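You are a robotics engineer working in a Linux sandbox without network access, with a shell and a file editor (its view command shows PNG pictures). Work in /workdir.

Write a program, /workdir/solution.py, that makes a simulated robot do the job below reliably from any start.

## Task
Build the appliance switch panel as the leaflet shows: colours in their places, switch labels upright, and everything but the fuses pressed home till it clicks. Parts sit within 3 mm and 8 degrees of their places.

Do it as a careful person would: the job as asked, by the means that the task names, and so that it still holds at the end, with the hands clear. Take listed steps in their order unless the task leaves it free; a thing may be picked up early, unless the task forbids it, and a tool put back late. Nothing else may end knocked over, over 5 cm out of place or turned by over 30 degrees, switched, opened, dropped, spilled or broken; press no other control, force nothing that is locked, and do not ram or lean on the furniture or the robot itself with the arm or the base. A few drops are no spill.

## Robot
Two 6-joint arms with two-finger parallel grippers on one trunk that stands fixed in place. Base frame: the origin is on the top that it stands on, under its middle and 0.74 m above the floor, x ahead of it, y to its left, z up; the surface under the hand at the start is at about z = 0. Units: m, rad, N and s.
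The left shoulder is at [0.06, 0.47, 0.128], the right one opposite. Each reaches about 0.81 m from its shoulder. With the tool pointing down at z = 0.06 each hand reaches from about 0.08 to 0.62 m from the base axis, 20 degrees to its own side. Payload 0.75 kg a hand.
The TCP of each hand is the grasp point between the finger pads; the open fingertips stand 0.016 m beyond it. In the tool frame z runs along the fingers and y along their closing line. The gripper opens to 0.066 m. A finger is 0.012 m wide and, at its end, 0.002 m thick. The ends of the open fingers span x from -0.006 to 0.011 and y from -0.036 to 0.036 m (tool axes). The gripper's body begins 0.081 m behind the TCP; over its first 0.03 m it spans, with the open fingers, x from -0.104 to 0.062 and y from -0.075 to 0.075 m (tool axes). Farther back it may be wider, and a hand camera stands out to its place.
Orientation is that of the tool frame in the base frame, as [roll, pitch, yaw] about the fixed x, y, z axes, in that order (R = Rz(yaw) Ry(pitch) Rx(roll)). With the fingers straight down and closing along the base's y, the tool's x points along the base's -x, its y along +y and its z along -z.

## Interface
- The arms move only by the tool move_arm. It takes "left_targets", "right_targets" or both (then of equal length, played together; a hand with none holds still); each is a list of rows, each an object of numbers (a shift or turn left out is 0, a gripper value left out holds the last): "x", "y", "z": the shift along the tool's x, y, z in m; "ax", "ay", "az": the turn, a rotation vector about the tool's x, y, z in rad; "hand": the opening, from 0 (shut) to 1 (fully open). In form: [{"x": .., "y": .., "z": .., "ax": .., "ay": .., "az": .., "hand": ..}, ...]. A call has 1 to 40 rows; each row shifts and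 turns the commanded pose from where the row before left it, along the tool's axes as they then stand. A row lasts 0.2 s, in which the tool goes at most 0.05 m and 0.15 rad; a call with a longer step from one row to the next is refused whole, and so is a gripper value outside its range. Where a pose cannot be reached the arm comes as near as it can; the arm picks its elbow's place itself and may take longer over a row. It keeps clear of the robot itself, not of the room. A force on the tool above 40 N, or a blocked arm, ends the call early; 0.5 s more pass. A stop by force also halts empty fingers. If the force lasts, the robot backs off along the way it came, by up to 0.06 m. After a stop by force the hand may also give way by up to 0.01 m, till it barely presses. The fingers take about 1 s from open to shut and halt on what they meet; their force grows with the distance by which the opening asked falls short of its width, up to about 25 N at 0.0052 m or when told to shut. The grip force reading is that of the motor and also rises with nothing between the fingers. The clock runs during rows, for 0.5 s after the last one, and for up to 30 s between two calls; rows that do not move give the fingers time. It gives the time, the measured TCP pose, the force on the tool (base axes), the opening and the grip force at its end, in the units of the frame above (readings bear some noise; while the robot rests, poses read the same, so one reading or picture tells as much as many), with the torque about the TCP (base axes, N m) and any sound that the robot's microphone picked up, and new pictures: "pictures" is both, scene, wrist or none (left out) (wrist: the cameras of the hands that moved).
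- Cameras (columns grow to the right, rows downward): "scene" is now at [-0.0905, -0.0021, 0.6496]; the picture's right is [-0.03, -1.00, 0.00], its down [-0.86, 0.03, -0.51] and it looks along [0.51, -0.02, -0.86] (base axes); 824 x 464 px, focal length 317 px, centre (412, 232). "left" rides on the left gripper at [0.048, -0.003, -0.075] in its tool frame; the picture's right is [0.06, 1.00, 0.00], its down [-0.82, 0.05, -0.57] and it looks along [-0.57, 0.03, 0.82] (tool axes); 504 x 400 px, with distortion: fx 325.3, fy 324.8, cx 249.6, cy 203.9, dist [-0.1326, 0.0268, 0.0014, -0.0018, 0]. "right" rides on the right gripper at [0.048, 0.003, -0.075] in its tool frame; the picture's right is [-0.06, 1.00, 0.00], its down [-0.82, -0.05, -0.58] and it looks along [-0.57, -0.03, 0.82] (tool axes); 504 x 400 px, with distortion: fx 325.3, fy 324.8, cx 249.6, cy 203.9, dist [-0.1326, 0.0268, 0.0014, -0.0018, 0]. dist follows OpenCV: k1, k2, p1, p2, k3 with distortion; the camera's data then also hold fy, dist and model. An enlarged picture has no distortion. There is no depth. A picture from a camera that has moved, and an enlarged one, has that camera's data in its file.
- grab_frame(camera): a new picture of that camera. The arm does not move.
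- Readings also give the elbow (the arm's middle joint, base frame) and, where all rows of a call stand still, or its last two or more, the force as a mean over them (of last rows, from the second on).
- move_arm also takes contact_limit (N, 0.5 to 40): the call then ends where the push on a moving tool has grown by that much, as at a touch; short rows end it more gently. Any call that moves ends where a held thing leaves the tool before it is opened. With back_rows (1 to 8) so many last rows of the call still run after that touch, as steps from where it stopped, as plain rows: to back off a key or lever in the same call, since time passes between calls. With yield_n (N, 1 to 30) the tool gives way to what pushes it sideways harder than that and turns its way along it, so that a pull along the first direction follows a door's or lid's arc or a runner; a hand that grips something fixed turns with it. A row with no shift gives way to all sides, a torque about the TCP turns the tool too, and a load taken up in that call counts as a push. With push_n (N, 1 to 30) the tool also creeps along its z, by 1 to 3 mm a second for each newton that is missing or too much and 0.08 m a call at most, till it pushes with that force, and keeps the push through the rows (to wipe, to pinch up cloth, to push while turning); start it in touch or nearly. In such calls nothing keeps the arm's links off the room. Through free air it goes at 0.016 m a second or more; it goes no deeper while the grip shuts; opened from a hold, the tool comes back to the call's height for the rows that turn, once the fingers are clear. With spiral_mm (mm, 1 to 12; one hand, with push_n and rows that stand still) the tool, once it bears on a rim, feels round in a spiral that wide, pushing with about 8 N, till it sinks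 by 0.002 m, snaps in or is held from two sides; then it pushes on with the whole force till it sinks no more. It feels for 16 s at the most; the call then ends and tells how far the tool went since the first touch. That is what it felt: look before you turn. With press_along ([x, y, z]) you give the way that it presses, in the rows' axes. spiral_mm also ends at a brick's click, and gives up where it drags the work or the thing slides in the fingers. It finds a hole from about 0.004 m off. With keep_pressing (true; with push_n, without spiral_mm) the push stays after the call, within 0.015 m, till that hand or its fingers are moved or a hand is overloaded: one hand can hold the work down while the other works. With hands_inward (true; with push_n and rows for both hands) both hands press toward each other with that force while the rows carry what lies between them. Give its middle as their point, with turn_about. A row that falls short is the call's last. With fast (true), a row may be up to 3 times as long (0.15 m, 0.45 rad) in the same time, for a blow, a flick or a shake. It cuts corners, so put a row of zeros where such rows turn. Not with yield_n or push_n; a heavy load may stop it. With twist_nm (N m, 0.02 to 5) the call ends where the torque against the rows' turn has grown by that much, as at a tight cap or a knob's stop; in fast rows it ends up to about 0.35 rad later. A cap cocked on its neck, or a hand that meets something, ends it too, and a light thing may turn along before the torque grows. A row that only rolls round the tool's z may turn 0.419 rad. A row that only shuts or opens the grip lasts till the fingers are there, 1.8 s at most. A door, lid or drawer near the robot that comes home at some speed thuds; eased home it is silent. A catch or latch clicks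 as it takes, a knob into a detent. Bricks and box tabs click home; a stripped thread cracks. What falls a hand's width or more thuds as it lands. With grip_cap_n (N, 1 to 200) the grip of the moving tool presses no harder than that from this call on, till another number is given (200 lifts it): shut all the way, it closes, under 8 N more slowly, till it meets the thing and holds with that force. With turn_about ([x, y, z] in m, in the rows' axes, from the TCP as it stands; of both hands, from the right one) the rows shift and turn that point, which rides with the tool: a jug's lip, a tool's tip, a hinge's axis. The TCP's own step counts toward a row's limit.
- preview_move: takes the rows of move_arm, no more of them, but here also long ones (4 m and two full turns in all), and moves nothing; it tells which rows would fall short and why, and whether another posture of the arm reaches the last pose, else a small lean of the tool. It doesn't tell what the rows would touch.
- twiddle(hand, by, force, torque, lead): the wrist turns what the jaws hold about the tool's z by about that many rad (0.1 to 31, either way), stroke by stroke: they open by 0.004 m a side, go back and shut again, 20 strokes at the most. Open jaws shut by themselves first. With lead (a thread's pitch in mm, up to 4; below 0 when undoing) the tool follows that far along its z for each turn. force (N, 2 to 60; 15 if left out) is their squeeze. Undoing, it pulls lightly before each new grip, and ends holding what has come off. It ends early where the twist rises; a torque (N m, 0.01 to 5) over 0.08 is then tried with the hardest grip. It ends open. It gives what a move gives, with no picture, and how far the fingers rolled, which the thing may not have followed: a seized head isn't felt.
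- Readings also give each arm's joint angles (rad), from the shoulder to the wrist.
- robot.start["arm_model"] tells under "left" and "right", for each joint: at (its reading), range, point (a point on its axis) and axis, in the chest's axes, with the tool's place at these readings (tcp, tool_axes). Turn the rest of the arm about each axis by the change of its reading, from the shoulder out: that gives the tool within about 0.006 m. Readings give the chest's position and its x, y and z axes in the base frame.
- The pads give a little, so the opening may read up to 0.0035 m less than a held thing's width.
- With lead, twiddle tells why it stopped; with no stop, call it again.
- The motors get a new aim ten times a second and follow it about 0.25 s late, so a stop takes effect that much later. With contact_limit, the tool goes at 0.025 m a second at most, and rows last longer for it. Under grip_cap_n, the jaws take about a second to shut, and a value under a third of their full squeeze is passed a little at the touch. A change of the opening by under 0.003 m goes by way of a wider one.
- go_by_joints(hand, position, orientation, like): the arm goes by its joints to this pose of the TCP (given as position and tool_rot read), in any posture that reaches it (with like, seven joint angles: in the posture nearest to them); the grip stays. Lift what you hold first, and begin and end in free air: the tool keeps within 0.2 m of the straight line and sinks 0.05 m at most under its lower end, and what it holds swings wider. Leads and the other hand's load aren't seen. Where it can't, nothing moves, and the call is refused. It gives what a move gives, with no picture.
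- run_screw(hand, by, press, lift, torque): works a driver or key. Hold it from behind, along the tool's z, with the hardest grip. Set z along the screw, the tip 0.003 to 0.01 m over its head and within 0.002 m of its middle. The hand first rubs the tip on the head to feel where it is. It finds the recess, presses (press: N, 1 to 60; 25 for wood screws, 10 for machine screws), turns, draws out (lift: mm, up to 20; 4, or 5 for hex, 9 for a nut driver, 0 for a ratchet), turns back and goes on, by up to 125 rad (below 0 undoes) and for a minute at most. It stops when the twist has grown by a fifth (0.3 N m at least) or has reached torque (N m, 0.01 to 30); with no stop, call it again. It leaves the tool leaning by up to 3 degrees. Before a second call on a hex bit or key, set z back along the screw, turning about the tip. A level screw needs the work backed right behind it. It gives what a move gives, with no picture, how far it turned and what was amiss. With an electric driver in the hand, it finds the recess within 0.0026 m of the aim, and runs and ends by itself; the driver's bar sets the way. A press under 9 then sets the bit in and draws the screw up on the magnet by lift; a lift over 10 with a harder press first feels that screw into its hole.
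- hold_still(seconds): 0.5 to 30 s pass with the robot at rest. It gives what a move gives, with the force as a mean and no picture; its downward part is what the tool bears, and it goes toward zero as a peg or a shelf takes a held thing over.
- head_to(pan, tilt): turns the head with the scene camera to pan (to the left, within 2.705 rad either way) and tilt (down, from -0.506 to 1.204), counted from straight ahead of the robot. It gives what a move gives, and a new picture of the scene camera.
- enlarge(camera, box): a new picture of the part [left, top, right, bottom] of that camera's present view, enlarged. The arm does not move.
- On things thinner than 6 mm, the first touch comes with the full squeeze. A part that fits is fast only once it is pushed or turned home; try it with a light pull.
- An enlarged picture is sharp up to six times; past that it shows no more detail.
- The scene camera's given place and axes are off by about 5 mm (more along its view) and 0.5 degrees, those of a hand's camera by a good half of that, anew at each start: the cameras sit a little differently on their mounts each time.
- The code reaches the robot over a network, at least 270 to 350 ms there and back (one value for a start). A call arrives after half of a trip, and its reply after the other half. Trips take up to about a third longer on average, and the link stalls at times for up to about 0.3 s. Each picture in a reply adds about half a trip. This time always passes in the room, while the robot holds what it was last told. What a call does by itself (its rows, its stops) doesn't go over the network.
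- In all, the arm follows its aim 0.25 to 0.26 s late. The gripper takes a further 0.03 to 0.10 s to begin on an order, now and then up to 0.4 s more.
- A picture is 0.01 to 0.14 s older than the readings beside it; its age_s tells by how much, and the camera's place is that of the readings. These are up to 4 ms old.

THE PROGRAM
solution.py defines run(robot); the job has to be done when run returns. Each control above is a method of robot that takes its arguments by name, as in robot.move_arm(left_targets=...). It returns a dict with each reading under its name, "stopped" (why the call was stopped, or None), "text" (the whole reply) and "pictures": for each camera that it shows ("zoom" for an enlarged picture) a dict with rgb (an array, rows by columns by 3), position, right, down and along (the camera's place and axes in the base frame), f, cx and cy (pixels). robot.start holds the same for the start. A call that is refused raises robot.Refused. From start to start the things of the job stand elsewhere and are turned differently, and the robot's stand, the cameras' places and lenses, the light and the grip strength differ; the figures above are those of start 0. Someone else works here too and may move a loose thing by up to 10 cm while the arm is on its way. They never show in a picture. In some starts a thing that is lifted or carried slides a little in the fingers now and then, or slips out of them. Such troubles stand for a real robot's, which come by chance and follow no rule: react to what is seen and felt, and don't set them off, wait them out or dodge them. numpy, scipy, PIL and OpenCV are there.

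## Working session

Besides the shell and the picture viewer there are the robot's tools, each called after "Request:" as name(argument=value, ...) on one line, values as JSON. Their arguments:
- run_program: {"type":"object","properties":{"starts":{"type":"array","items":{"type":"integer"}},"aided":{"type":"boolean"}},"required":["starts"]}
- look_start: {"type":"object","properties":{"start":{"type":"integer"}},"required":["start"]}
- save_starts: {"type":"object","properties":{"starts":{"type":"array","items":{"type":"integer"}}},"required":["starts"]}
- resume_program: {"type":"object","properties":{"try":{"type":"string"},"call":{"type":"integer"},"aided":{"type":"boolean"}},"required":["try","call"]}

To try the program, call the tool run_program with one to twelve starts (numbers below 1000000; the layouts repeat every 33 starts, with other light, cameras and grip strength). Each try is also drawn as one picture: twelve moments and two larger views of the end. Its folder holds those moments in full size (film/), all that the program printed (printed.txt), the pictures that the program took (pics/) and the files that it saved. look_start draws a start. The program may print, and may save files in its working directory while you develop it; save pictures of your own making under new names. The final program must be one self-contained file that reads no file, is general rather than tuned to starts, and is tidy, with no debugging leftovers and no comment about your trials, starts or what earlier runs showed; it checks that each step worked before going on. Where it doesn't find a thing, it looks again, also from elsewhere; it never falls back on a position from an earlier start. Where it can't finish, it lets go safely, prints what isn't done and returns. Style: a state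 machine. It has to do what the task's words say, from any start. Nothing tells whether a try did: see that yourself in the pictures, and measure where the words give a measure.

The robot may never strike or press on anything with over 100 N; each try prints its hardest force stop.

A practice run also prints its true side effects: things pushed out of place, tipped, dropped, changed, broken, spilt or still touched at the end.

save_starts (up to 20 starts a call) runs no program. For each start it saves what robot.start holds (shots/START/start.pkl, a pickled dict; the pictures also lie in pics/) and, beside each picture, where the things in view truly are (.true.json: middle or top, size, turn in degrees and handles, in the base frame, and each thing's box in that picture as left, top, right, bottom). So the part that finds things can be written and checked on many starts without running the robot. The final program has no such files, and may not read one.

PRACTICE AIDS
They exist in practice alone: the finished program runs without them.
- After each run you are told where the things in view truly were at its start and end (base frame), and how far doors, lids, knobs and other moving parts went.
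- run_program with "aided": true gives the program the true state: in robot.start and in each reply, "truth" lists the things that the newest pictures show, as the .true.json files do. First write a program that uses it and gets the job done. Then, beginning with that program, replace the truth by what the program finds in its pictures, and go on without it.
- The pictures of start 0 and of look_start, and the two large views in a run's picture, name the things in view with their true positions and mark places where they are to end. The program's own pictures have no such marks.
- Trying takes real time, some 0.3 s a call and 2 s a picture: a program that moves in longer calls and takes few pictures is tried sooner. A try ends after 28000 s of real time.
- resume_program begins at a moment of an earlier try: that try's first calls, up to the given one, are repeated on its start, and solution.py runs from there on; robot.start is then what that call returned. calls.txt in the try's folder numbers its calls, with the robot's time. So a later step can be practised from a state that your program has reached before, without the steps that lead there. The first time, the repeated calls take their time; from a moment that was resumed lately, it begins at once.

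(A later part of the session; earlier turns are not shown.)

```bash
cd /workdir && cat src/j_job.py
```

```text
# ---------------------------------------------------------------- the job

MOST_TRIES = 12
MOST_ENTRIES = 4
MOST_PRESSES = 3
MOST_TROUBLES = 6
PROUD = 1.3 * MM


def slot_miss(kind, slot, frame):
    """How far a part's worst corner lies beside its place in the slot, and how far above it its ends lie."""
    local = inverse(slot) @ frame
    ends = np.outer((-0.45, 0.45), (EY if kind.long else EX) * kind.size) * bool(kind.period)
    off = carry(local, ends) - ends
    return np.linalg.norm(off[:, :2], axis=1).max(), off[:, 2].max()


def untried(centre, rims):
    """The place nearest to the centre that is clear of those where a part has met a rim."""
    grid = centre + np.array(list(product(np.arange(-2, 2.1, 0.2), repeat=2))) * MM
    near = np.linalg.norm(grid[:, None] - np.array(rims), axis=2) < 0.55 * MM
    return grid[np.argmin(np.linalg.norm(grid - centre, axis=1) + near.sum(1) * MM)]


def gripped(tool, frame, grip):
    """A part's frame in the tool's once the fingers have shut on it and squared it up between them."""
    held, planned = inverse(tool) @ frame, inverse(grip.tool)
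    miss = gap(planned, held)
    return nudged(planned, miss * (1, 0, 1, 0, 1, 0))


def grip_play(tool, shift, swing):
    """The belief in a held part that may have slid by so many mm between the pads and swung by so many degrees."""
    return belief(np.array([shift, 1, shift]) * MM, np.array([1, swing, 1.5]) * DEG, tool[:3, :3])


class Job:
    """The state machine: each state is a method that returns the next state."""

    def __init__(self, robot):
        self.station = Station(robot)
        self.link, self.planner = self.station.link, Planner(self.station)
        self.stages, self.built, self.tries = leaflet_stages(), [], Counter()
        self.searched = 0
        self.move = self.held = self.likeness = self.panel = self.slot = self.remedy = None
        self.entries = self.presses = self.snaps = self.pops = self.doubts = self.troubles = 0
        self.mends, self.jarred, self.origin, self.sure = Counter(), set(), (0, 0), False

    def run(self):
        state = self.calibrate
        while state:
            try:
                state = state()
            except Exception as error:
                print("Trouble in the state %s: %r" % (state.__name__, error))
                self.troubles += 1
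                state = self.recover if self.troubles < MOST_TROUBLES else self.finish if state != self.finish else None

    def pending(self):
        return [step for stage in self.stages for step in stage if step not in self.built]

    def wanted(self):
        return Counter((step.kind, step.colour) for step in self.pending())

    def missing(self):
        return self.wanted() - Counter((part.kind, part.colour) for part in self.station.parts)

    def home(self):
        return self.panel @ self.slot

    def snapped(self):
        """Whether a catch has taken since the part in hand came to its slot."""
        return self.link.heard["snap"] > self.snaps

    def due(self):
        """How many catches should hold in what is built so far."""
        return sum(step.kind is not FUSE for step in self.built) - self.doubts

    def clicked(self):
        """Whether the catch of the part in hand holds, and all the others too."""
        return self.link.catches() > self.due()

    # finding out what to do

    def calibrate(self):
        station = self.station
        for arm in station.arms:
            station.park(arm)
        if not any(station.find_housing(tilt) for tilt in (1.05, 0.95, 1.15)):
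            print("The housing is nowhere to be seen.")
            return self.finish
        station.find_fixtures()
        for arm in station.arms:
            if not (station.calibrate(arm) or station.calibrate(arm)):
                print("The %s hand's camera shows too little to work by." % arm.side)
                return self.finish
        station.find_fixtures()
        return self.survey

    def survey(self):
        if not self.pending():
            return self.finish
        self.station.survey(self.wanted())
        return self.search if self.missing() and not self.searched else self.plan

    def search(self):
        """Looks with the hands' cameras where the scene camera can't see, and failing that everywhere."""
        station = self.station
        x, y, _ = station.housing()[:3, 3]
        spots = [(x + 0.11, y + 0.05), (x + 0.11, y - 0.05)]
        if self.searched:
            station.upset.update(kind for kind, _ in self.missing())
            spots += list(product(np.arange(0.08, 0.7, 0.14), np.arange(-0.6, 0.55, 0.16)))
        self.searched += 1
        for spot in np.column_stack([spots, np.zeros(len(spots))]):
            way = self.planner.lookout(spot) if self.missing() else None
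            if way:
                view = station.travel(*way, hand=OPEN, still=1, picture=True)
                station.hand_survey(way[0], view, spot, self.wanted())
        return self.plan

    def candidates(self, step):
        """The parts that may be this step's; a fuse of a colour that nothing asks for has been misread."""
        return [part for part in self.station.parts if part.kind is step.kind
                and (part.colour == step.colour or part.kind is FUSE and not self.wanted()[FUSE, part.colour])]

    def plan(self):
        """Picks the next move; with none to be had, it first doubts what was found and then what was passed over."""
        station = self.station
        stage = next(steps for steps in ([step for step in stage if step not in self.built] for stage in self.stages) if steps)
        for step in sorted((step for step in stage if self.tries[step] < MOST_TRIES), key=lambda step: self.tries[step]):
            moves = [move for move in (self.planner.plan(part, step) for part in self.candidates(step)) if move]
            if moves:
                self.tries[step] += 1
                self.move = min(moves, key=lambda move: move.cost + 9 * (move.part.colour != step.colour))
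                return self.approach
        if self.searched < 2:
            for part in {part for step in stage for part in self.candidates(step)}:
                station.forget(part)
        else:
            station.ghosts = []
        return self.search if self.searched < 3 else self.finish

    # taking a part

    def approach(self):
        """Hovers over the part, twice, and sees where it really stands."""
        station, move = self.station, self.move
        arm, part = move.arm, move.part
        top = carry(move.frame, part.kind.corners)[:, 2].max()
        over = top - carry(move.frame @ move.grip.tool, TIP)[2]
        if not arm.can_follow(station.route(arm, move.frame @ move.grip.tool)):
            self.planner.refuse(arm, move.frame @ move.grip.tool)
            return self.plan
        for first, rise, reach in ((True, over + 30 * MM, 18 * MM), (False, over + 7 * MM, 4 * MM)):
            tool = move.frame @ move.grip.tool
            goal = raised(arm, shifted(tool, -tool[:3, 2] * (1, 1, 0) * 0.03 * first), tool[2, 3] + rise)
            options = dict(hand=move.opening, still=1, picture=True)
            view = station.travel(arm, goal, **options) if first else arm.go(goal, 0.015, **options)
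            seen = self.recognise(view, reach)
            if seen.score < GOOD - 0.25 or arm.short:
                self.planner.refuse(arm, tool, 2.0)
                if first and not arm.short:
                    station.forget(part)
                return self.withdraw
            moved, move.frame = gap(move.frame, seen.frame), seen.frame
            other = seen.colour not in (part.colour, None) or seen.kind is not part.kind
            if norm(moved[:3]) > 8 * MM or norm(moved[3:]) > 20 * DEG or other:
                part.kind, part.frame, part.colour = seen.kind, seen.frame, seen.colour or part.colour
                return self.plan
        return self.grasp

    def recognise(self, view, reach):
        """What the hand sees in the place of its part; that may be one of a like kind, be turned round or have fallen."""
        move, part = self.move, self.move.part
        others = [(other.kind.shape, other.frame) for other in self.station.parts if other is not part]
        finder = self.station.finder(view, [move.arm.jaws(), *others])
        ways = product(part.kind.alike(), (0, math.pi) if part.kind.period > math.pi else (0,))
        fits = [(finder.fit(kind, part.colour, [move.frame @ flat_pose(0, 0, 0, yaw)], reach, 3 * MM, 0.7 * DEG),
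                 0.03 * (kind is part.kind and not yaw)) for kind, yaw in ways]
        seen = max(fits, key=lambda fit: fit[0].score + fit[1])[0]
        if seen.score < GOOD or lean(move.frame) > ASKEW:
            other = finder.anyhow(part.kind, part.colour, view.project(carry(move.frame, part.kind.centre)), 25 * MM, True)
            seen = other if other.score > max(seen.score + 0.05, GOOD) else seen
        return seen

    def grasp(self):
        move = self.move
        arm, tool = move.arm, move.frame @ move.grip.tool
        arm.go(shifted(tool, EZ * 0.5 * MM), 0.008, free=False)
        for count in range(5):
            miss = carry(tool, TIP) - arm.tip()
            worst = max(norm(miss[:2]), abs(miss[2]))
            if worst < (1.4 + 0.4 * count) * MM or worst > 7 * MM or arm.short or count == 4:
                break
            arm.creep(arm.tip(), miss * (1, 1, abs(miss[2]) > 1.4 * MM), free=False)
        if worst > 3.2 * MM or arm.short:
            self.planner.refuse(arm, tool, 3.0)
            return self.withdraw
        arm.settle()
        held = gripped(arm.tool(), move.frame, move.grip)
        view = arm.send([], hand=0, still=1, picture=True)
        if not -3.5 * MM < arm.opening() - move.grip.width < 2 * MM:
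            self.planner.refuse(arm, tool, 1.0)
            return self.withdraw
        self.learn_held(view, held)
        arm.go(raised(arm, arm.tool(), tool[2, 3] + 25 * MM), 0.01)
        self.entries = 0
        return self.withdraw if arm.opening() < 4 * MM else self.bring if move.step else self.set_down

    def learn_held(self, view, held):
        """Sees how the part sits in the shut fingers, and keeps its likeness to tell later whether it has slid."""
        arm, shape = self.move.arm, self.move.part.kind.shape
        tool, blockers = arm.tool(), [(*arm.jaws(), 0.8 * MM)]
        fit = refine([view], shape, tool @ held, belief(0.8 * MM, np.array([0.7, 1, 1]) * DEG, tool[:3, :3]), None, blockers)
        wide = search([view], shape, tool @ held, grip_play(tool, 2, 3), 10, blockers)
        fit = wide if wide.share > fit.share + 0.1 else fit
        self.held = inverse(tool) @ fit.frame if fit.share > 0.5 else held
        self.likeness = likeness(view, shape, tool @ self.held, blockers)

    def see_held(self, view):
        """Tells whether the part is still in the fingers; its pose there changes only where the view clearly asks for it."""
        arm = self.move.arm
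        if arm.opening() < 4 * MM:
            return False
        tool = arm.tool()
        guess = tool @ self.held
        blockers = [(*arm.jaws(), 0.8 * MM), (self.station.panel, self.station.housing(), -0.5 * MM)]
        best = refine([view], self.likeness, guess, belief(0.2 * MM, 0.2 * DEG), None, blockers, (2, 1.5))
        pivots = [tool @ pose(TIP * 0.8, turn(EY * angle * DEG)) @ pose(-TIP * 0.8) @ self.held for angle in range(-30, 31, 5)]
        for enough, play, swing, reach, starts, depths in ((0.88, 2, 3, 10, None, (0,)),
                                                           (0.7, 8, 20, 40, pivots, (-4 * MM, 0, 4 * MM, 8 * MM))):
            if best.share < enough:
                fit = search([view], self.likeness, guess, grip_play(tool, play, swing), reach, blockers,
                             depths=depths, starts=starts, keep=len(depths))
                if fit.share > max(best.share + 0.07, 0.5):
                    best, self.held = fit, inverse(tool) @ fit.frame
        self.sure = best.share > 0.5
        return True

    def withdraw(self):
        """Opens the hand where it is and takes it straight up."""
        arm = self.move.arm
        if arm.opening() < self.move.grip.width + 5 * MM:
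            arm.send([], hand=min(self.move.grip.width + 8 * MM, OPEN), still=1)
        arm.go(raised(arm, arm.tool(), arm.tool()[2, 3] + 40 * MM), 0.012, free=False)
        self.searched = 0
        return self.audit

    def put_aside(self):
        """Gives up this grip: finds a spot on the bench from which to take the part anew."""
        move = self.move
        self.planner.refuse(move.arm, move.goal @ move.grip.tool, 2.0)
        move.goal, move.step = self.planner.aside(move, self.held), None
        if move.goal is None:
            move.goal = move.frame
        return self.set_down

    def set_down(self):
        """Stands the part on the bench, for another grip or the other hand."""
        station, move = self.station, self.move
        arm, kind = move.arm, move.part.kind
        for count, rise in enumerate((25 * MM, 10 * MM)):
            tool = shifted(move.goal, EZ * rise) @ inverse(self.held)
            if not self.can_take(tool):
                tool = pose(shifted(move.goal, EZ * rise)[:3, 3] - (move.goal @ move.grip.tool)[:3, :3] @ self.held[:3, 3],
                            (move.goal @ move.grip.tool)[:3, :3])
            options = dict(still=1, picture=True)
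            view = arm.go(tool, 0.008, **options) if count else station.travel(arm, tool, 0.03, kind.berth, **options)
            if not self.see_held(view):
                return self.withdraw
        for _ in range(10):
            points = carry(arm.tool() @ self.held, kind.corners)
            height = points[:, 2].mean() - carry(move.goal, kind.corners)[:, 2].mean()
            before = arm.tip()[2]
            arm.creep(arm.tip(), -EZ * np.clip(height + 1.5 * MM, 2 * MM, 5 * MM), free=False, still=2)
            sunk = before - arm.tip()[2]
            if arm.short or arm.support() > 9 or height - sunk < -1 * MM or height < 2 * MM and sunk < 0.7 * MM:
                break
        move.part.frame = shifted(move.goal, ((arm.tool() @ self.held)[:3, 3] - move.goal[:3, 3]) * (1, 1, 0))
        return self.withdraw

    def can_take(self, tool):
        """Whether the arm can hold the part at this tool frame without touching anything."""
        arm = self.move.arm
        fingers, body = hand_room(tool, arm.opening(), self.station.obstacles(self.move.part))
        return joints_for(arm, tool) is not None and fingers[0] > 0 and body[0] > 4 * MM

    # putting it in

    def see_slot(self, view, frame):
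        """Sees the panel past the part, which is at this frame."""
        panel = self.station.see_panel(self.move.arm, view, [(self.move.part.kind.shape, frame)])
        self.panel = self.station.housing() if panel is None else panel

    def measure(self, view):
        """Sees the held part and the panel; tells whether the part is still in the fingers."""
< truncated lines 298-320 >
...self.measure(view):
                return self.withdraw
            if self.sure and norm(self.offset()[:2]) < 25 * MM:
                return self.align
        return self.put_aside

    def align(self):
        """Holds the part square over its slot, till a look shows that it has stayed put in the fingers."""
        arm, kind = self.move.arm, self.move.part.kind
        arm.rebase()
        for rise in (10, 8, 7):
            if not self.sure or not self.can_take(self.over_slot(kind.loose)):
                break
            if not self.measure(arm.go(self.over_slot(kind.entry + rise * MM), 0.006, still=1, picture=True)):
                return self.withdraw
            off = self.offset()
            if norm(off[:2]) < 4 * MM and norm(off[3:5]) < 1.3 * DEG and self.sure and not arm.short:
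                self.snaps = self.link.heard["snap"]
                return self.insert
        return self.put_aside

    def insert(self):
        """Lowers the part in short steps with a light push.

        Where it hangs on a rim it is rubbed round; a tender part is lifted off instead, and tried a little to the side."""
        arm, kind = self.move.arm, self.move.part.kind
        stalls, rims, centre, target = 0, [], np.zeros(2), np.zeros(2)
        for _ in range(70):
            off, point = self.offset(), (arm.tool() @ self.held)[:3, 3]
            inside = off[2] < kind.mouth - 3 * MM
            stuck = stalls > (1 if inside else 5) or len(rims) > 11 or inside and norm(off[:2]) > 5 * MM
            if off[2] < kind.loose or stuck or arm.short or self.clicked():
                break
            if rims and off[2] < rims[-1][2] - 2 * MM:
                rims, centre = [], target
            if kind.tender and not inside and (arm.support() > 4.5 or stalls > 2):
                stalls, rims = 0, rims + [off[:3]]
                target = untried(centre, [rim[:2] for rim in rims])
                arm.creep(point, np.r_[target - off[:2], 2 * MM], free=False, still=1)
                continue
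            stride = 2.0 if kind.tender and off[2] < kind.entry + 5 * MM else 4.0
            drop = max(stride * MM, (0.6 * stride + 0.5 * stalls) * arm.give(point))
            drop = min(drop, off[2] - kind.loose + (0.6 * stride + 0.7 * stalls) * MM)
            back = (np.r_[target, np.zeros(4)] - off) * (not inside)
            rub = (0.5 + 0.5 * stalls) * MM if stalls and not kind.tender else 0.0
            arm.creep(point, np.r_[back[:2], -drop], back[5] * (kind.period > 0), rub,
                      free=off[2] - drop > kind.entry + 3 * MM, still=1)
            stalls = stalls + 1 if off[2] - self.offset()[2] < 0.3 * stride * MM else 0
        if not self.measure(arm.send([], still=1, picture=True)):
            return self.inspect
        frame = arm.tool() @ self.held
        beside, above = slot_miss(kind, self.home(), frame)
        if beside < 3 * MM and above < kind.mouth - 1.5 * MM and lean(frame) < 10 * DEG or self.clicked():
            return self.release
        self.entries += 1
        arm.creep(arm.tip(), EZ * (kind.entry + 14 * MM - self.offset()[2]), free=False)
        return self.align if self.entries < MOST_ENTRIES else self.put_aside

    def covered(self, step):
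        return any(other.kind in COVERS and other.x == step.x for other in self.built)

    def ledge(self):
        """Where the part in its slot is pressed, and with what opening; a yoke with parts in it, at its end."""
        arm, step = self.move.arm, self.move.step
        height, opening = np.array(step.kind.ledges[-1 if self.covered(step) else 0]) * MM
        end = math.copysign(66 * MM, arm.shoulder[1]) * (step.kind in YOKES and step in self.built)
        return carry(self.home(), EZ * height) + end * self.panel[:3, 1], opening

    def release(self):
        """Lets go of the part in its fit, and brings the fingertips over its ledge."""
        arm, kind = self.move.arm, self.move.part.kind
        (spot, opening), self.presses = self.ledge(), 0
        if opening > self.move.grip.width:
            arm.send([], hand=opening, still=1)
            return self.press
        arm.send([], hand=self.move.grip.width + 6 * MM, still=1)
        if kind in (FUSE, CAP):
            return self.inspect
        tool = arm.tool()
        ledge = press_frame(spot, tool[:3, :3])
        arm.go(shifted(tool, EZ * (ledge[2, 3] + 13 * MM - tool[2, 3])), 0.006, free=False)
        arm.go(shifted(ledge, EZ * 11 * MM), 0.01, hand=opening, still=4)
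        return self.press

    def hover(self):
        """Brings the fingertips from above to just over the ledge; a cap tips easily, so it is met as upright as may be."""
        move, kind = self.move, self.move.step.kind
        way = self.planner.upright(*self.ledge()) if kind is CAP else None
        if way:
            move.arm, rot = way
            lookout = press_frame(self.ledge()[0] + EZ * 23 * MM, rot)
            self.see_slot(self.station.travel(move.arm, lookout, hand=OPEN, still=1, picture=True), self.home())
        arm, (spot, opening) = move.arm, self.ledge()
        ledge, top = press_frame(spot, arm.tool()[:3, :3]), carry(self.home(), EZ * kind.size[2])[2]
        straddles = kind in (SWITCH, BARREL)
        arm.go(shifted(ledge, EZ * (top + 12 * MM - spot[2])), 0.008, hand=opening + 6 * MM * straddles, still=4)
        if straddles:
            arm.go(shifted(ledge, EZ * min(7 * MM, top - spot[2] - 1 * MM)), 0.006, free=False)
            arm.send([], hand=opening, still=1)
        return self.press

    def touch_down(self, spot, done):
        """Lowers the fingertips till they rest on the spot; a part that hangs higher is rubbed into its fit."""
        arm, rubs = self.move.arm, 0
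        for _ in range(24):
            height, force = arm.tip()[2] - spot[2], arm.support()
            touching = force > (4.5 if height > 0.6 * MM else 2.5)
            if done() or touching and (height < 3 * MM or rubs == 4):
                break
            if touching:
                rubs += 1
                arm.creep(arm.tip(), -EZ * 1 * MM, 0.0, (0.5 + 0.5 * rubs) * MM, free=False, still=2)
            else:
                arm.send([arm.wound(-EZ * (2 if height > 2 * MM else 1))], still=2)

    def push_home(self, spot, catches, most, rate):
        """Bears down on the spot, ever harder, till so many catches hold, the part drops home or the push is most newtons.

        A few newtons sideways free a catch, so the fingertips are kept from drifting. Returns the last push."""
        arm, link = self.move.arm, self.link
        push, sideways = 3.0, np.zeros(3)

        def done():
            return link.catches() >= catches or link.heard["pop"] > self.pops or arm.short or arm.tip()[2] < spot[2] - 4 * MM

        self.touch_down(spot, done)
        joints, touch = arm.joints(), arm.tip()
        while push < most and not done():
            tip, held = arm.tip(), link.catches()
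            push, sideways = push + rate, np.clip(sideways + np.clip((touch - tip) * (1, 1, 0) / MM, -1, 1), -2, 2)
            arm.send([arm.bearing(joints, sideways - push * EZ)], still=2)
            if link.catches() > held and tip[2] - arm.tip()[2] > 0.5 * MM:
                break
            if touch[2] - arm.tip()[2] > 1.5 * MM:
                joints, touch = arm.joints(), arm.tip()
        return push

    def press(self):
        """Presses the part home. Through a loose part, the push also closes the catches under it."""
        arm, step = self.move.arm, self.move.step
        spot, fresh = self.ledge()[0] + EZ * PROUD, step not in self.built
        most, rate, rest = (16, 0.8, 18) if step.kind is CAP else (9, 1.5, 0)
        arm.go(press_frame(spot + EZ * 3 * MM, arm.tool()[:3, :3]), 0.004, free=False, still=1)
        arm.relax(rest)
        self.pops = self.link.heard["pop"]
        push = self.push_home(spot, self.due() + fresh, 4 if step.kind is FUSE else most + 2 * self.presses, rate)
        if step.kind is CAP:
            self.link.call("hold_still", seconds=4)
            arm.spring_off()
        else:
            arm.send([arm.bearing(arm.joints(), -force * EZ) for force in np.arange(push, -3, -0.6 * rate)], still=2)
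            arm.go(shifted(arm.tool(), EZ * 6 * MM), 0.003, free=False)
        if step.kind in (SWITCH, BARREL):
            arm.send([], hand=arm.opening() + 4 * MM)
        self.presses += 1
        if fresh:
            return self.inspect
        self.clear_off()
        return self.audit

    def clear_off(self):
        """Takes the hand up from the part in its slot and opens it; gives the view from there."""
        arm = self.move.arm
        top = carry(self.home(), EZ * self.move.step.kind.size[2])[2]
        arm.go(raised(arm, arm.tool(), arm.tool()[2, 3] + max(top + 14 * MM - arm.tip()[2], 10 * MM)), 0.008, free=False)
        arm.rebase()
        return arm.send([], hand=OPEN, picture=True)

    def inspect(self):
        """Looks whether the part is home."""
        station, arm, step = self.station, self.move.arm, self.move.step
        kind, view = step.kind, self.clear_off()
        self.see_slot(view, self.home())
        home = self.home()
        blockers = [(*arm.jaws(), 0.8 * MM), (station.panel, self.panel, -0.5 * MM)]
        fit = search([view], kind.shape, home, belief((1 * MM, 1 * MM, 4 * MM), 2 * DEG), 10, blockers)
        beside, above = slot_miss(kind, home, fit.frame)
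        there = fit.share > 0.5 and beside < 2.5 * MM and above < 2.5 * MM
        spent, took = self.presses >= MOST_PRESSES, self.clicked() or self.presses > 0 and self.snapped()
        if there and (kind is FUSE or took or spent) or took and spent:
            self.built.append(step)
            station.parts.remove(self.move.part)
            station.panel, self.searched = panel_shape(self.built), min(self.searched, 1)
            station.upset &= {kind for kind, _ in self.missing()}
            return self.audit
        return self.hover if not spent and (fit.share > 0.5 or took or kind is CAP and not self.presses) else self.withdraw

    # making good what has come loose

    def remedies(self):
        """The ways to close a catch that has let go, the likelier the cheaper: cost, part, and whether to loosen it first.

        A catch takes only under a push on its own part, so a hidden one is reached through the loosened part over it."""
        x, y = self.origin
        capped = [step.place for step in self.built if step.kind is CAP]
        for step in self.built:
            other_row, at_end = 4 * (step.x != x), abs(step.y) > 30
            near = 0 if step.place in self.jarred else 2 + other_row + abs(step.y - y) / 45
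            if step.kind is CAP:
                yield min(near, 1.2 + other_row + 3 * at_end + 2 * (len(capped) < 4)), step, True
            elif step.kind in (SWITCH, BARREL) and step.place not in capped:
                yield near + 1.5 * bool(near and self.covered(step)), step, False
                if step.kind is SWITCH and self.covered(step):
                    yield 1.6 + other_row + 2 * at_end, step, True
            elif step.kind.long and (step.kind in COVERS or not self.covered(step)):
                yield min(near, 0.5 if step.kind in YOKES else 1.1) + other_row, step, False

    def audit(self):
        """Every pop must have been made good by a snap; else the parts that may be loose are gone over.

        What can't be made good now is tried again, more widely, when the last part is in."""
        step, popped = self.move.step, self.link.heard["pop"] > self.pops
        if step:
            self.origin = self.origin if self.mends else step.place
            self.jarred = self.jarred | {step.place} if popped else self.jarred - {step.place}
        if self.remedy and popped:
            self.mends[self.remedy] -= 1.0
        self.pops, self.remedy = self.link.heard["pop"], None
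        self.doubts, bound = (self.doubts, 4.0) if self.pending() else (0, 7.0)
        while self.link.catches() < self.due():
            cost, step, loosen = min(((cost + self.mends[step, loosen], step, loosen) for cost, step, loosen in self.remedies()),
                                     key=lambda way: way[0])
            if cost > bound:
                break
            self.mends[step, loosen] += 1.5
            move = self.planner.revisit(step, self.built)
            if move:
                self.move, self.remedy, self.panel, self.presses = move, (step, loosen), self.station.housing(), 0
                self.slot = inverse(self.panel) @ shifted(move.goal, -EZ * OVER_HOME)
                tool = move.goal @ move.grip.tool
                view = self.station.travel(move.arm, shifted(tool, EZ * (self.panel[2, 3] + 68 * MM - tool[2, 3])), 0.03,
                                           hand=move.opening, still=1, picture=True)
                self.see_slot(view, self.home())
                return self.loosen if loosen else self.hover
        self.doubts += self.due() - self.link.catches()
        self.mends, self.jarred = Counter(), set()
        return self.survey

    def loosen(self):
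        """Grips a part of the panel and nudges it to and fro till its catch lets go, and that of a barrel under a cap."""
        arm, move, link = self.move.arm, self.move, self.link
        catches, force = (link.catches() - 2, 1.5) if move.step.kind is CAP else (link.catches() - 1, 3.0)
        tool = shifted(self.home(), EZ * 2.5 * MM) @ move.grip.tool
        arm.go(shifted(tool, EZ * 14 * MM), 0.008, still=1)
        arm.go(tool, 0.005, free=False)
        arm.settle()
        arm.send([], hand=0, still=2)
        across, rest = unit(tool[:3, 1] * (1, 1, 0)), arm.aim
        for way in (across, -across):
            for _ in range(6):
                if link.catches() > catches and not arm.short:
                    arm.send([arm.wound(way * force)], still=1)
            arm.send([rest], still=1)
        if move.step.kind is CAP:
            arm.creep(arm.tip(), EZ * 4.5 * MM, free=False, still=2)
        arm.send([], hand=move.opening, still=1)
        self.clear_off()
        return self.hover

    # ending

    def recover(self):
        """After a refused call: stands what is held on the bench, takes the hand up and starts afresh."""
        if self.move is None:
            return self.calibrate
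        arm = self.move.arm
        holding = arm.read("grip_force") > 5 and abs(arm.opening() - self.move.grip.width) < 4 * MM
        return self.put_aside if holding and self.move.step and self.move.step not in self.built else self.withdraw

    def finish(self):
        for arm in self.station.arms:
            self.station.park(arm)
        for step in self.pending():
            print("Not done: the %s." % step)
        if self.doubts > 0:
            print("Not done: %d of the catches didn't click home." % self.doubts)
        elif not self.pending():
            print("The panel is built.")


def run(robot):
    Job(robot).run()
```

```bash
cd /workdir && sed -n 292,325p src/j_job.py; cat src/i_plan.py
```

```text
        """Sees the panel past the part, which is at this frame."""
        panel = self.station.see_panel(self.move.arm, view, [(self.move.part.kind.shape, frame)])
        self.panel = self.station.housing() if panel is None else panel

    def measure(self, view):
        """Sees the held part and the panel; tells whether the part is still in the fingers."""
        if not self.see_held(view):
            return False
        self.see_slot(view, self.move.arm.tool() @ self.held)
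        return True

    def over_slot(self, rise):
        """The tool frame that holds the part this far above home."""
        return shifted(self.home(), EZ * rise) @ inverse(self.held)

    def offset(self):
        """The step from home to where the readings put the held part."""
        return gap(self.home(), self.move.arm.tool() @ self.held)

    def bring(self):
        station, move = self.station, self.move
        self.panel = station.housing()
        self.slot = inverse(self.panel) @ shifted(move.goal, -EZ * OVER_HOME)
        kind = move.part.kind
        for _ in range(2):
            if not self.can_take(self.over_slot(kind.loose)):
                break
            view = station.travel(move.arm, self.over_slot(kind.entry + 22 * MM), 0.03, kind.berth, still=1, picture=True)
            if not self.measure(view):
                return self.withdraw
            if self.sure and norm(self.offset()[:2]) < 25 * MM:
                return self.align
        return self.put_aside

# ---------------------------------------------------------------- choosing arm and grip

TILTS = np.arange(-55, 56, 5) * DEG
RISE = 45 * MM
OVER_HOME = 4 * MM
RELAY_COST = 3.0
BENCH_BEND, PANEL_BEND = 0.62, 0.85


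@dataclass(eq=False)
class Grip:
    """A way to hold a part: the tool's frame in the part's, the width there and what speaks against it."""

    tool: np.ndarray
    width: float
    cost: float


@dataclass(eq=False)
class Move:
    """One lift of a part from its frame to a goal, which is a step's slot or else a spot on the bench."""

    arm: Arm
    part: Part
    grip: Grip
    frame: np.ndarray
    opening: float
    goal: np.ndarray
    step: Step
    cost: float


def hand_turns(kind, widths, tilts):
    """The turns of a tool that closes across a part, with width and tilt; round parts are turned by their twins."""
    yaws = (90, -90) if kind.period > math.pi else (90,)
    return [(tool_rot((yaw - 90 * side) * DEG, tilt), width * MM, tilt)
            for side, width in enumerate(widths) if width for yaw, tilt in product(yaws, tilts)]


def grips(kind):
    """The grips from above."""
    found = []
    for rot, width, tilt in hand_turns(kind, kind.widths, TILTS):
        depth = (kind.hold - kind.floor - 5 * abs(math.sin(tilt))) / math.cos(tilt)
        found.append(Grip(pose(EZ * kind.hold * MM - rot @ (TIP - EZ * depth * MM), rot), width, ((tilt / DEG - 5) / 24) ** 2))
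    return found


def foot_grips(kind):
    """The grips from the sides and from below, for a part that has fallen over."""
    widths = np.ptp(kind.corners[kind.corners[:, 2] < 2 * MM], axis=0)[:2 if kind.period else 1] / MM
    return [Grip(pose(EZ * 10 * MM - rot @ (TIP - EZ * min(width / 4, 4 * MM)), rot), width, 0.0)
            for rot, width, _ in hand_turns(kind, widths, np.arange(70, 291, 10) * DEG)]


def press_frame(spot, rot):
    """The tool frame, turned by rot, at which the lowest corners of the fingertips lie round the spot."""
    return pose(spot - rot @ (TIP - EX * np.clip(rot[2, 0] * 30, -5, 5) * MM), rot)


def strain(arm, tool, bent):
    """What speaks against a tool frame: an arm folded up or stretched near its least bend, a hand that lies flat or awry."""
    joints = joints_for(arm, tool) if tool[2, 2] < -0.5 and abs(tool[2, 1]) < 0.55 else None
    if joints is None or joints[2] < bent or joints_for(arm, shifted(tool, EZ * RISE)) is None:
        return math.inf
    if joints[4] > 1.5 and solve_joints(arm.shoulder, raised(arm, tool, CLEAR), stretch=True)[4] > JOINT_HIGH[4] - 0.05:
        return math.inf
    return (max(0, bent + 0.4 - joints[2]) / 0.3) ** 2 + (max(0, joints[2] - 2.5) / 0.4) ** 2 + 0.05 * joints[5] ** 2 + (
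        max(0, tool[2, 2] + 0.77) / 0.12) ** 2 + (tool[2, 1] / 0.15) ** 2


def pose_costs(arm, tools, openings, things, bent):
    """For each tool frame its cost with the best of the openings, and that opening."""
    costs = np.array([strain(arm, tool, bent) for tool in tools])
    chosen, able = np.zeros(len(tools)), np.flatnonzero(np.isfinite(costs))
    if len(able):
        tightness = []
        for rank, opening in enumerate(openings):
            fingers, body = hand_room(np.array(tools)[able], opening, things, (0, RISE / 2))
            tight = 0.5 * rank + (np.maximum(0, 6 * MM - fingers) / (3 * MM)) ** 2 + ((30 * MM - body) / (15 * MM)) ** 2
            tightness.append(np.where((fingers > 1.5 * MM) & (body > 6 * MM), tight, math.inf))
        costs[able] += np.min(tightness, axis=0)
        chosen[able] = np.array(openings)[np.argmin(tightness, axis=0)]
    return costs, chosen


def least_cost(options):
    return min(cost + grip.cost for (_, grip), (cost, _, _) in options.items())


def cheapest(part, sources, targets, step=None, extra=0.0):
    """The best move by an arm and a grip that are among the options at both of its ends, or None."""
    moves = [Move(arm, part, grip, *sources[arm, grip][1:], targets[arm, grip][1], step,
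                  grip.cost + sources[arm, grip][0] + targets[arm, grip][0] + extra)
             for arm, grip in sources if (arm, grip) in targets]
    return min(moves, key=lambda move: move.cost, default=None)


class Planner:
    """Finds the cheapest way for a part into its slot, if need be by way of a spot on the bench."""

    def __init__(self, station):
        self.station, self.refused = station, []
        self.grips = {}

    def options(self, kind, frame, things, rooms, bent, ways):
        """For each arm and grip at this frame of a part: the cost, the twin of the frame to use and the opening."""
        ways = ways or self.grips.setdefault(kind, grips(kind))
        twins, table = np.array([frame @ twin for twin in kind.twins()]), {}
        for arm, width in product(self.station.arms, {grip.width for grip in ways}):
            alike = [grip for grip in ways if grip.width == width]
            tools = [twin @ grip.tool for grip in alike for twin in twins]
            costs, openings = pose_costs(arm, tools, [min(width + room, OPEN) for room in rooms], things, bent)
            for side, tool, penalty in self.refused:
                if side == arm.side:
                    costs += penalty * (np.abs(np.array(tools) - tool)[:, :3] < (0.3, 0.3, 0.3, 0.02)).all((1, 2))
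            for grip, row, opening in zip(alike, costs.reshape(len(alike), -1), openings.reshape(len(alike), -1)):
                if np.isfinite(row.min()):
                    table[arm, grip] = (row.min(), twins[row.argmin()], opening[row.argmin()])
        return table

    def refuse(self, arm, tool, penalty=math.inf):
        """Speaks against tool frames like this one from now on."""
        self.refused.append((arm.side, tool, min(penalty, 1e3)))

    def bench_options(self, part, frame, ways=None):
        frame = shifted(frame, -EZ * min(carry(frame, part.kind.corners)[:, 2].min(), 0))
        return self.options(part.kind, frame, self.station.obstacles(part), (15 * MM, 8 * MM), BENCH_BEND, ways)

    def slot_options(self, step, things, room=4 * MM):
        frame = shifted(self.station.housing() @ step.slot, EZ * OVER_HOME)
        table = self.options(step.kind, frame, things, (room,), PANEL_BEND, None)
        return {(arm, grip): (cost + 3 * max(0, grip.cost - 1.6), *rest) for (arm, grip), (cost, *rest) in table.items()
                if grip.width == step.kind.widths[0] * MM}

    def revisit(self, step, built):
        """A move that only takes the hand back to a part in the panel, or None."""
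        station = self.station
        rest = panel_shape([other for other in built if other.place != step.place])
        things = [(rest if shape is station.panel else shape, frame) for shape, frame in station.obstacles()]
        moves = [Move(arm, Part(step.kind, step.colour, goal), grip, goal, opening, goal, step, cost + grip.cost)
                 for (arm, grip), (cost, goal, opening) in self.slot_options(step, things, 8 * MM).items()]
        return min(moves, key=lambda move: move.cost, default=None)

    def upright(self, spot, opening):
        """The arm and the turn of its tool that come down on a spot most squarely with the elbow well bent, or None."""
        ways, things = [], self.station.obstacles()
        for arm, tilt in product(self.station.arms, range(0, 41, 2)):
            x, y, _ = spot - arm.shoulder
            tool = press_frame(spot, tool_rot(math.atan2(y, x), tilt * DEG))
            joints = joints_for(arm, tool)
            if joints is not None and joints[2] > 0.9 and joints_for(arm, shifted(tool, EZ * 25 * MM)) is not None:
                if hand_room(tool, opening, things)[1][0] > 8 * MM:
                    ways.append((tilt - 60 * min(joints[2], 1.12) - 3 * min(joints[2], 1.4), arm, tool[:3, :3]))
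        return min(ways, key=lambda way: way[0])[1:] if ways else None

    def spots(self, part):
        """Free frames for the part on the bench between the arms."""
        grid = np.array([(x, y, 4 * MM) for x in np.arange(0.1, 0.56, 0.015) for y in np.arange(-0.36, 0.37, 0.015)])
        things = self.station.obstacles(part)
        room = np.min([shape.distance(carry(inverse(frame), grid), 0.09) for shape, frame in things], axis=0)
        far = np.max([np.linalg.norm((grid - arm.shoulder)[:, :2], axis=1) for arm in self.station.arms], axis=0)
        merit = np.where(room > min(part.kind.size[:2]) / 2 + 18 * MM, 2 * room - np.maximum(far, 0.55), -math.inf)
        outline = part.kind.corners[:, None] + np.linspace(0, 1, 9)[:, None] * (part.kind.corners * (0, -2, 0))[:, None]
        for _ in range(6):
            if np.isfinite(merit.max()):
                x, y, _ = best = grid[merit.argmax()]
                merit[np.linalg.norm(grid - best, axis=1) < 0.07] = -math.inf
                frames = [flat_pose(x, y, 0, yaw) for yaw in part.kind.turns(30 * DEG)]
                yield from (frame for frame in frames if all(
                    shape.distance(carry(inverse(place) @ frame, outline.reshape(-1, 3)), 0.02).min() > 12 * MM
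                    for shape, place in things))

    def plan(self, part, step):
        """The first move of the cheapest way, or None. A fallen part is stood on the bench first."""
        here, there = self.bench_options(part, part.frame), self.slot_options(step, self.station.obstacles())
        fallen = lean(part.frame) > FALLEN
        chosen = None if fallen else cheapest(part, here, there, step)
        for frame in self.spots(part) if here and there else ():
            if chosen and chosen.cost < least_cost(here) + least_cost(there) + RELAY_COST + 0.7:
                break
            between = self.bench_options(part, frame)
            second = cheapest(part, between, there)
            first = cheapest(part, here, between, None, second.cost + RELAY_COST) if second else None
            if first and (chosen is None or first.cost < chosen.cost):
                chosen = first
        if fallen and (chosen is None or chosen.cost > 15):
            chosen = self.lay(part) or chosen
        return chosen if chosen and chosen.cost < 1e3 else None

    def lay(self, part):
        """The move that lays a fallen part on its side where a hand can stand it up, or None."""
        ways, moves = foot_grips(part.kind), []
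        here = self.bench_options(part, part.frame, ways)
        spots = list(dict.fromkeys(tuple(frame[:2, 3]) for frame in self.spots(part)))[:3] if here else []
        for (x, y), yaw, side in product(spots, np.arange(0, 360, 45) * DEG, (EX, EY) if part.kind.period else (EX,)):
            frame = flat_pose(x, y, 0, yaw) @ lying(part.kind, side)
            onward = self.bench_options(part, frame)
            if onward:
                moves.append(cheapest(part, here, self.bench_options(part, frame, ways), None, 2 * least_cost(onward)))
        return min(filter(None, moves), key=lambda move: move.cost, default=None)

    def aside(self, move, held):
        """The best frame on the bench for setting down the part as it now sits in the hand, or None."""
        grip, options = Grip(inverse(held), move.grip.width, 0.0), []
        for frame in self.spots(move.part):
            cost, twin, _ = self.bench_options(move.part, frame, [grip]).get((move.arm, grip), (math.inf, None, None))
            options.append((cost + 0.05 * len(options), twin))
        return min(options, key=lambda option: option[0], default=(0, None))[1]

    def lookout(self, spot):
        """An arm and a tool frame from which its camera sees a spot on the bench, or None."""
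        station, ways = self.station, []
        around = carry(inverse(station.housing()), spot + np.array(list(product((-0.015, 0.02), (-0.04, 0.04), (0.005,)))))
        for arm, yaw, tilt in product(station.arms, np.arange(0, 360, 30) * DEG, (-25 * DEG, -10 * DEG, 10 * DEG, 30 * DEG)):
            tool = viewpoint(arm, spot, yaw, tilt, 0.26, 20 * DEG)
            joints = joints_for(arm, tool)
            if joints is not None and tool[2, 3] > 0.1:
                eye = carry(inverse(station.housing()), (tool @ arm.mount)[:3, 3])
                cost = 5 * station.panel.hides(eye, around, 0).mean() + abs(tilt) + abs(joints[2] - 1.7) + 0.2 * abs(joints[5])
                ways.append((cost, arm, tool))
        for _, arm, tool in sorted(ways, key=lambda way: way[0]):
            if min(room[0] for room in hand_room(tool, OPEN, station.obstacles())) > 20 * MM:
                return arm, tool
        return None
```

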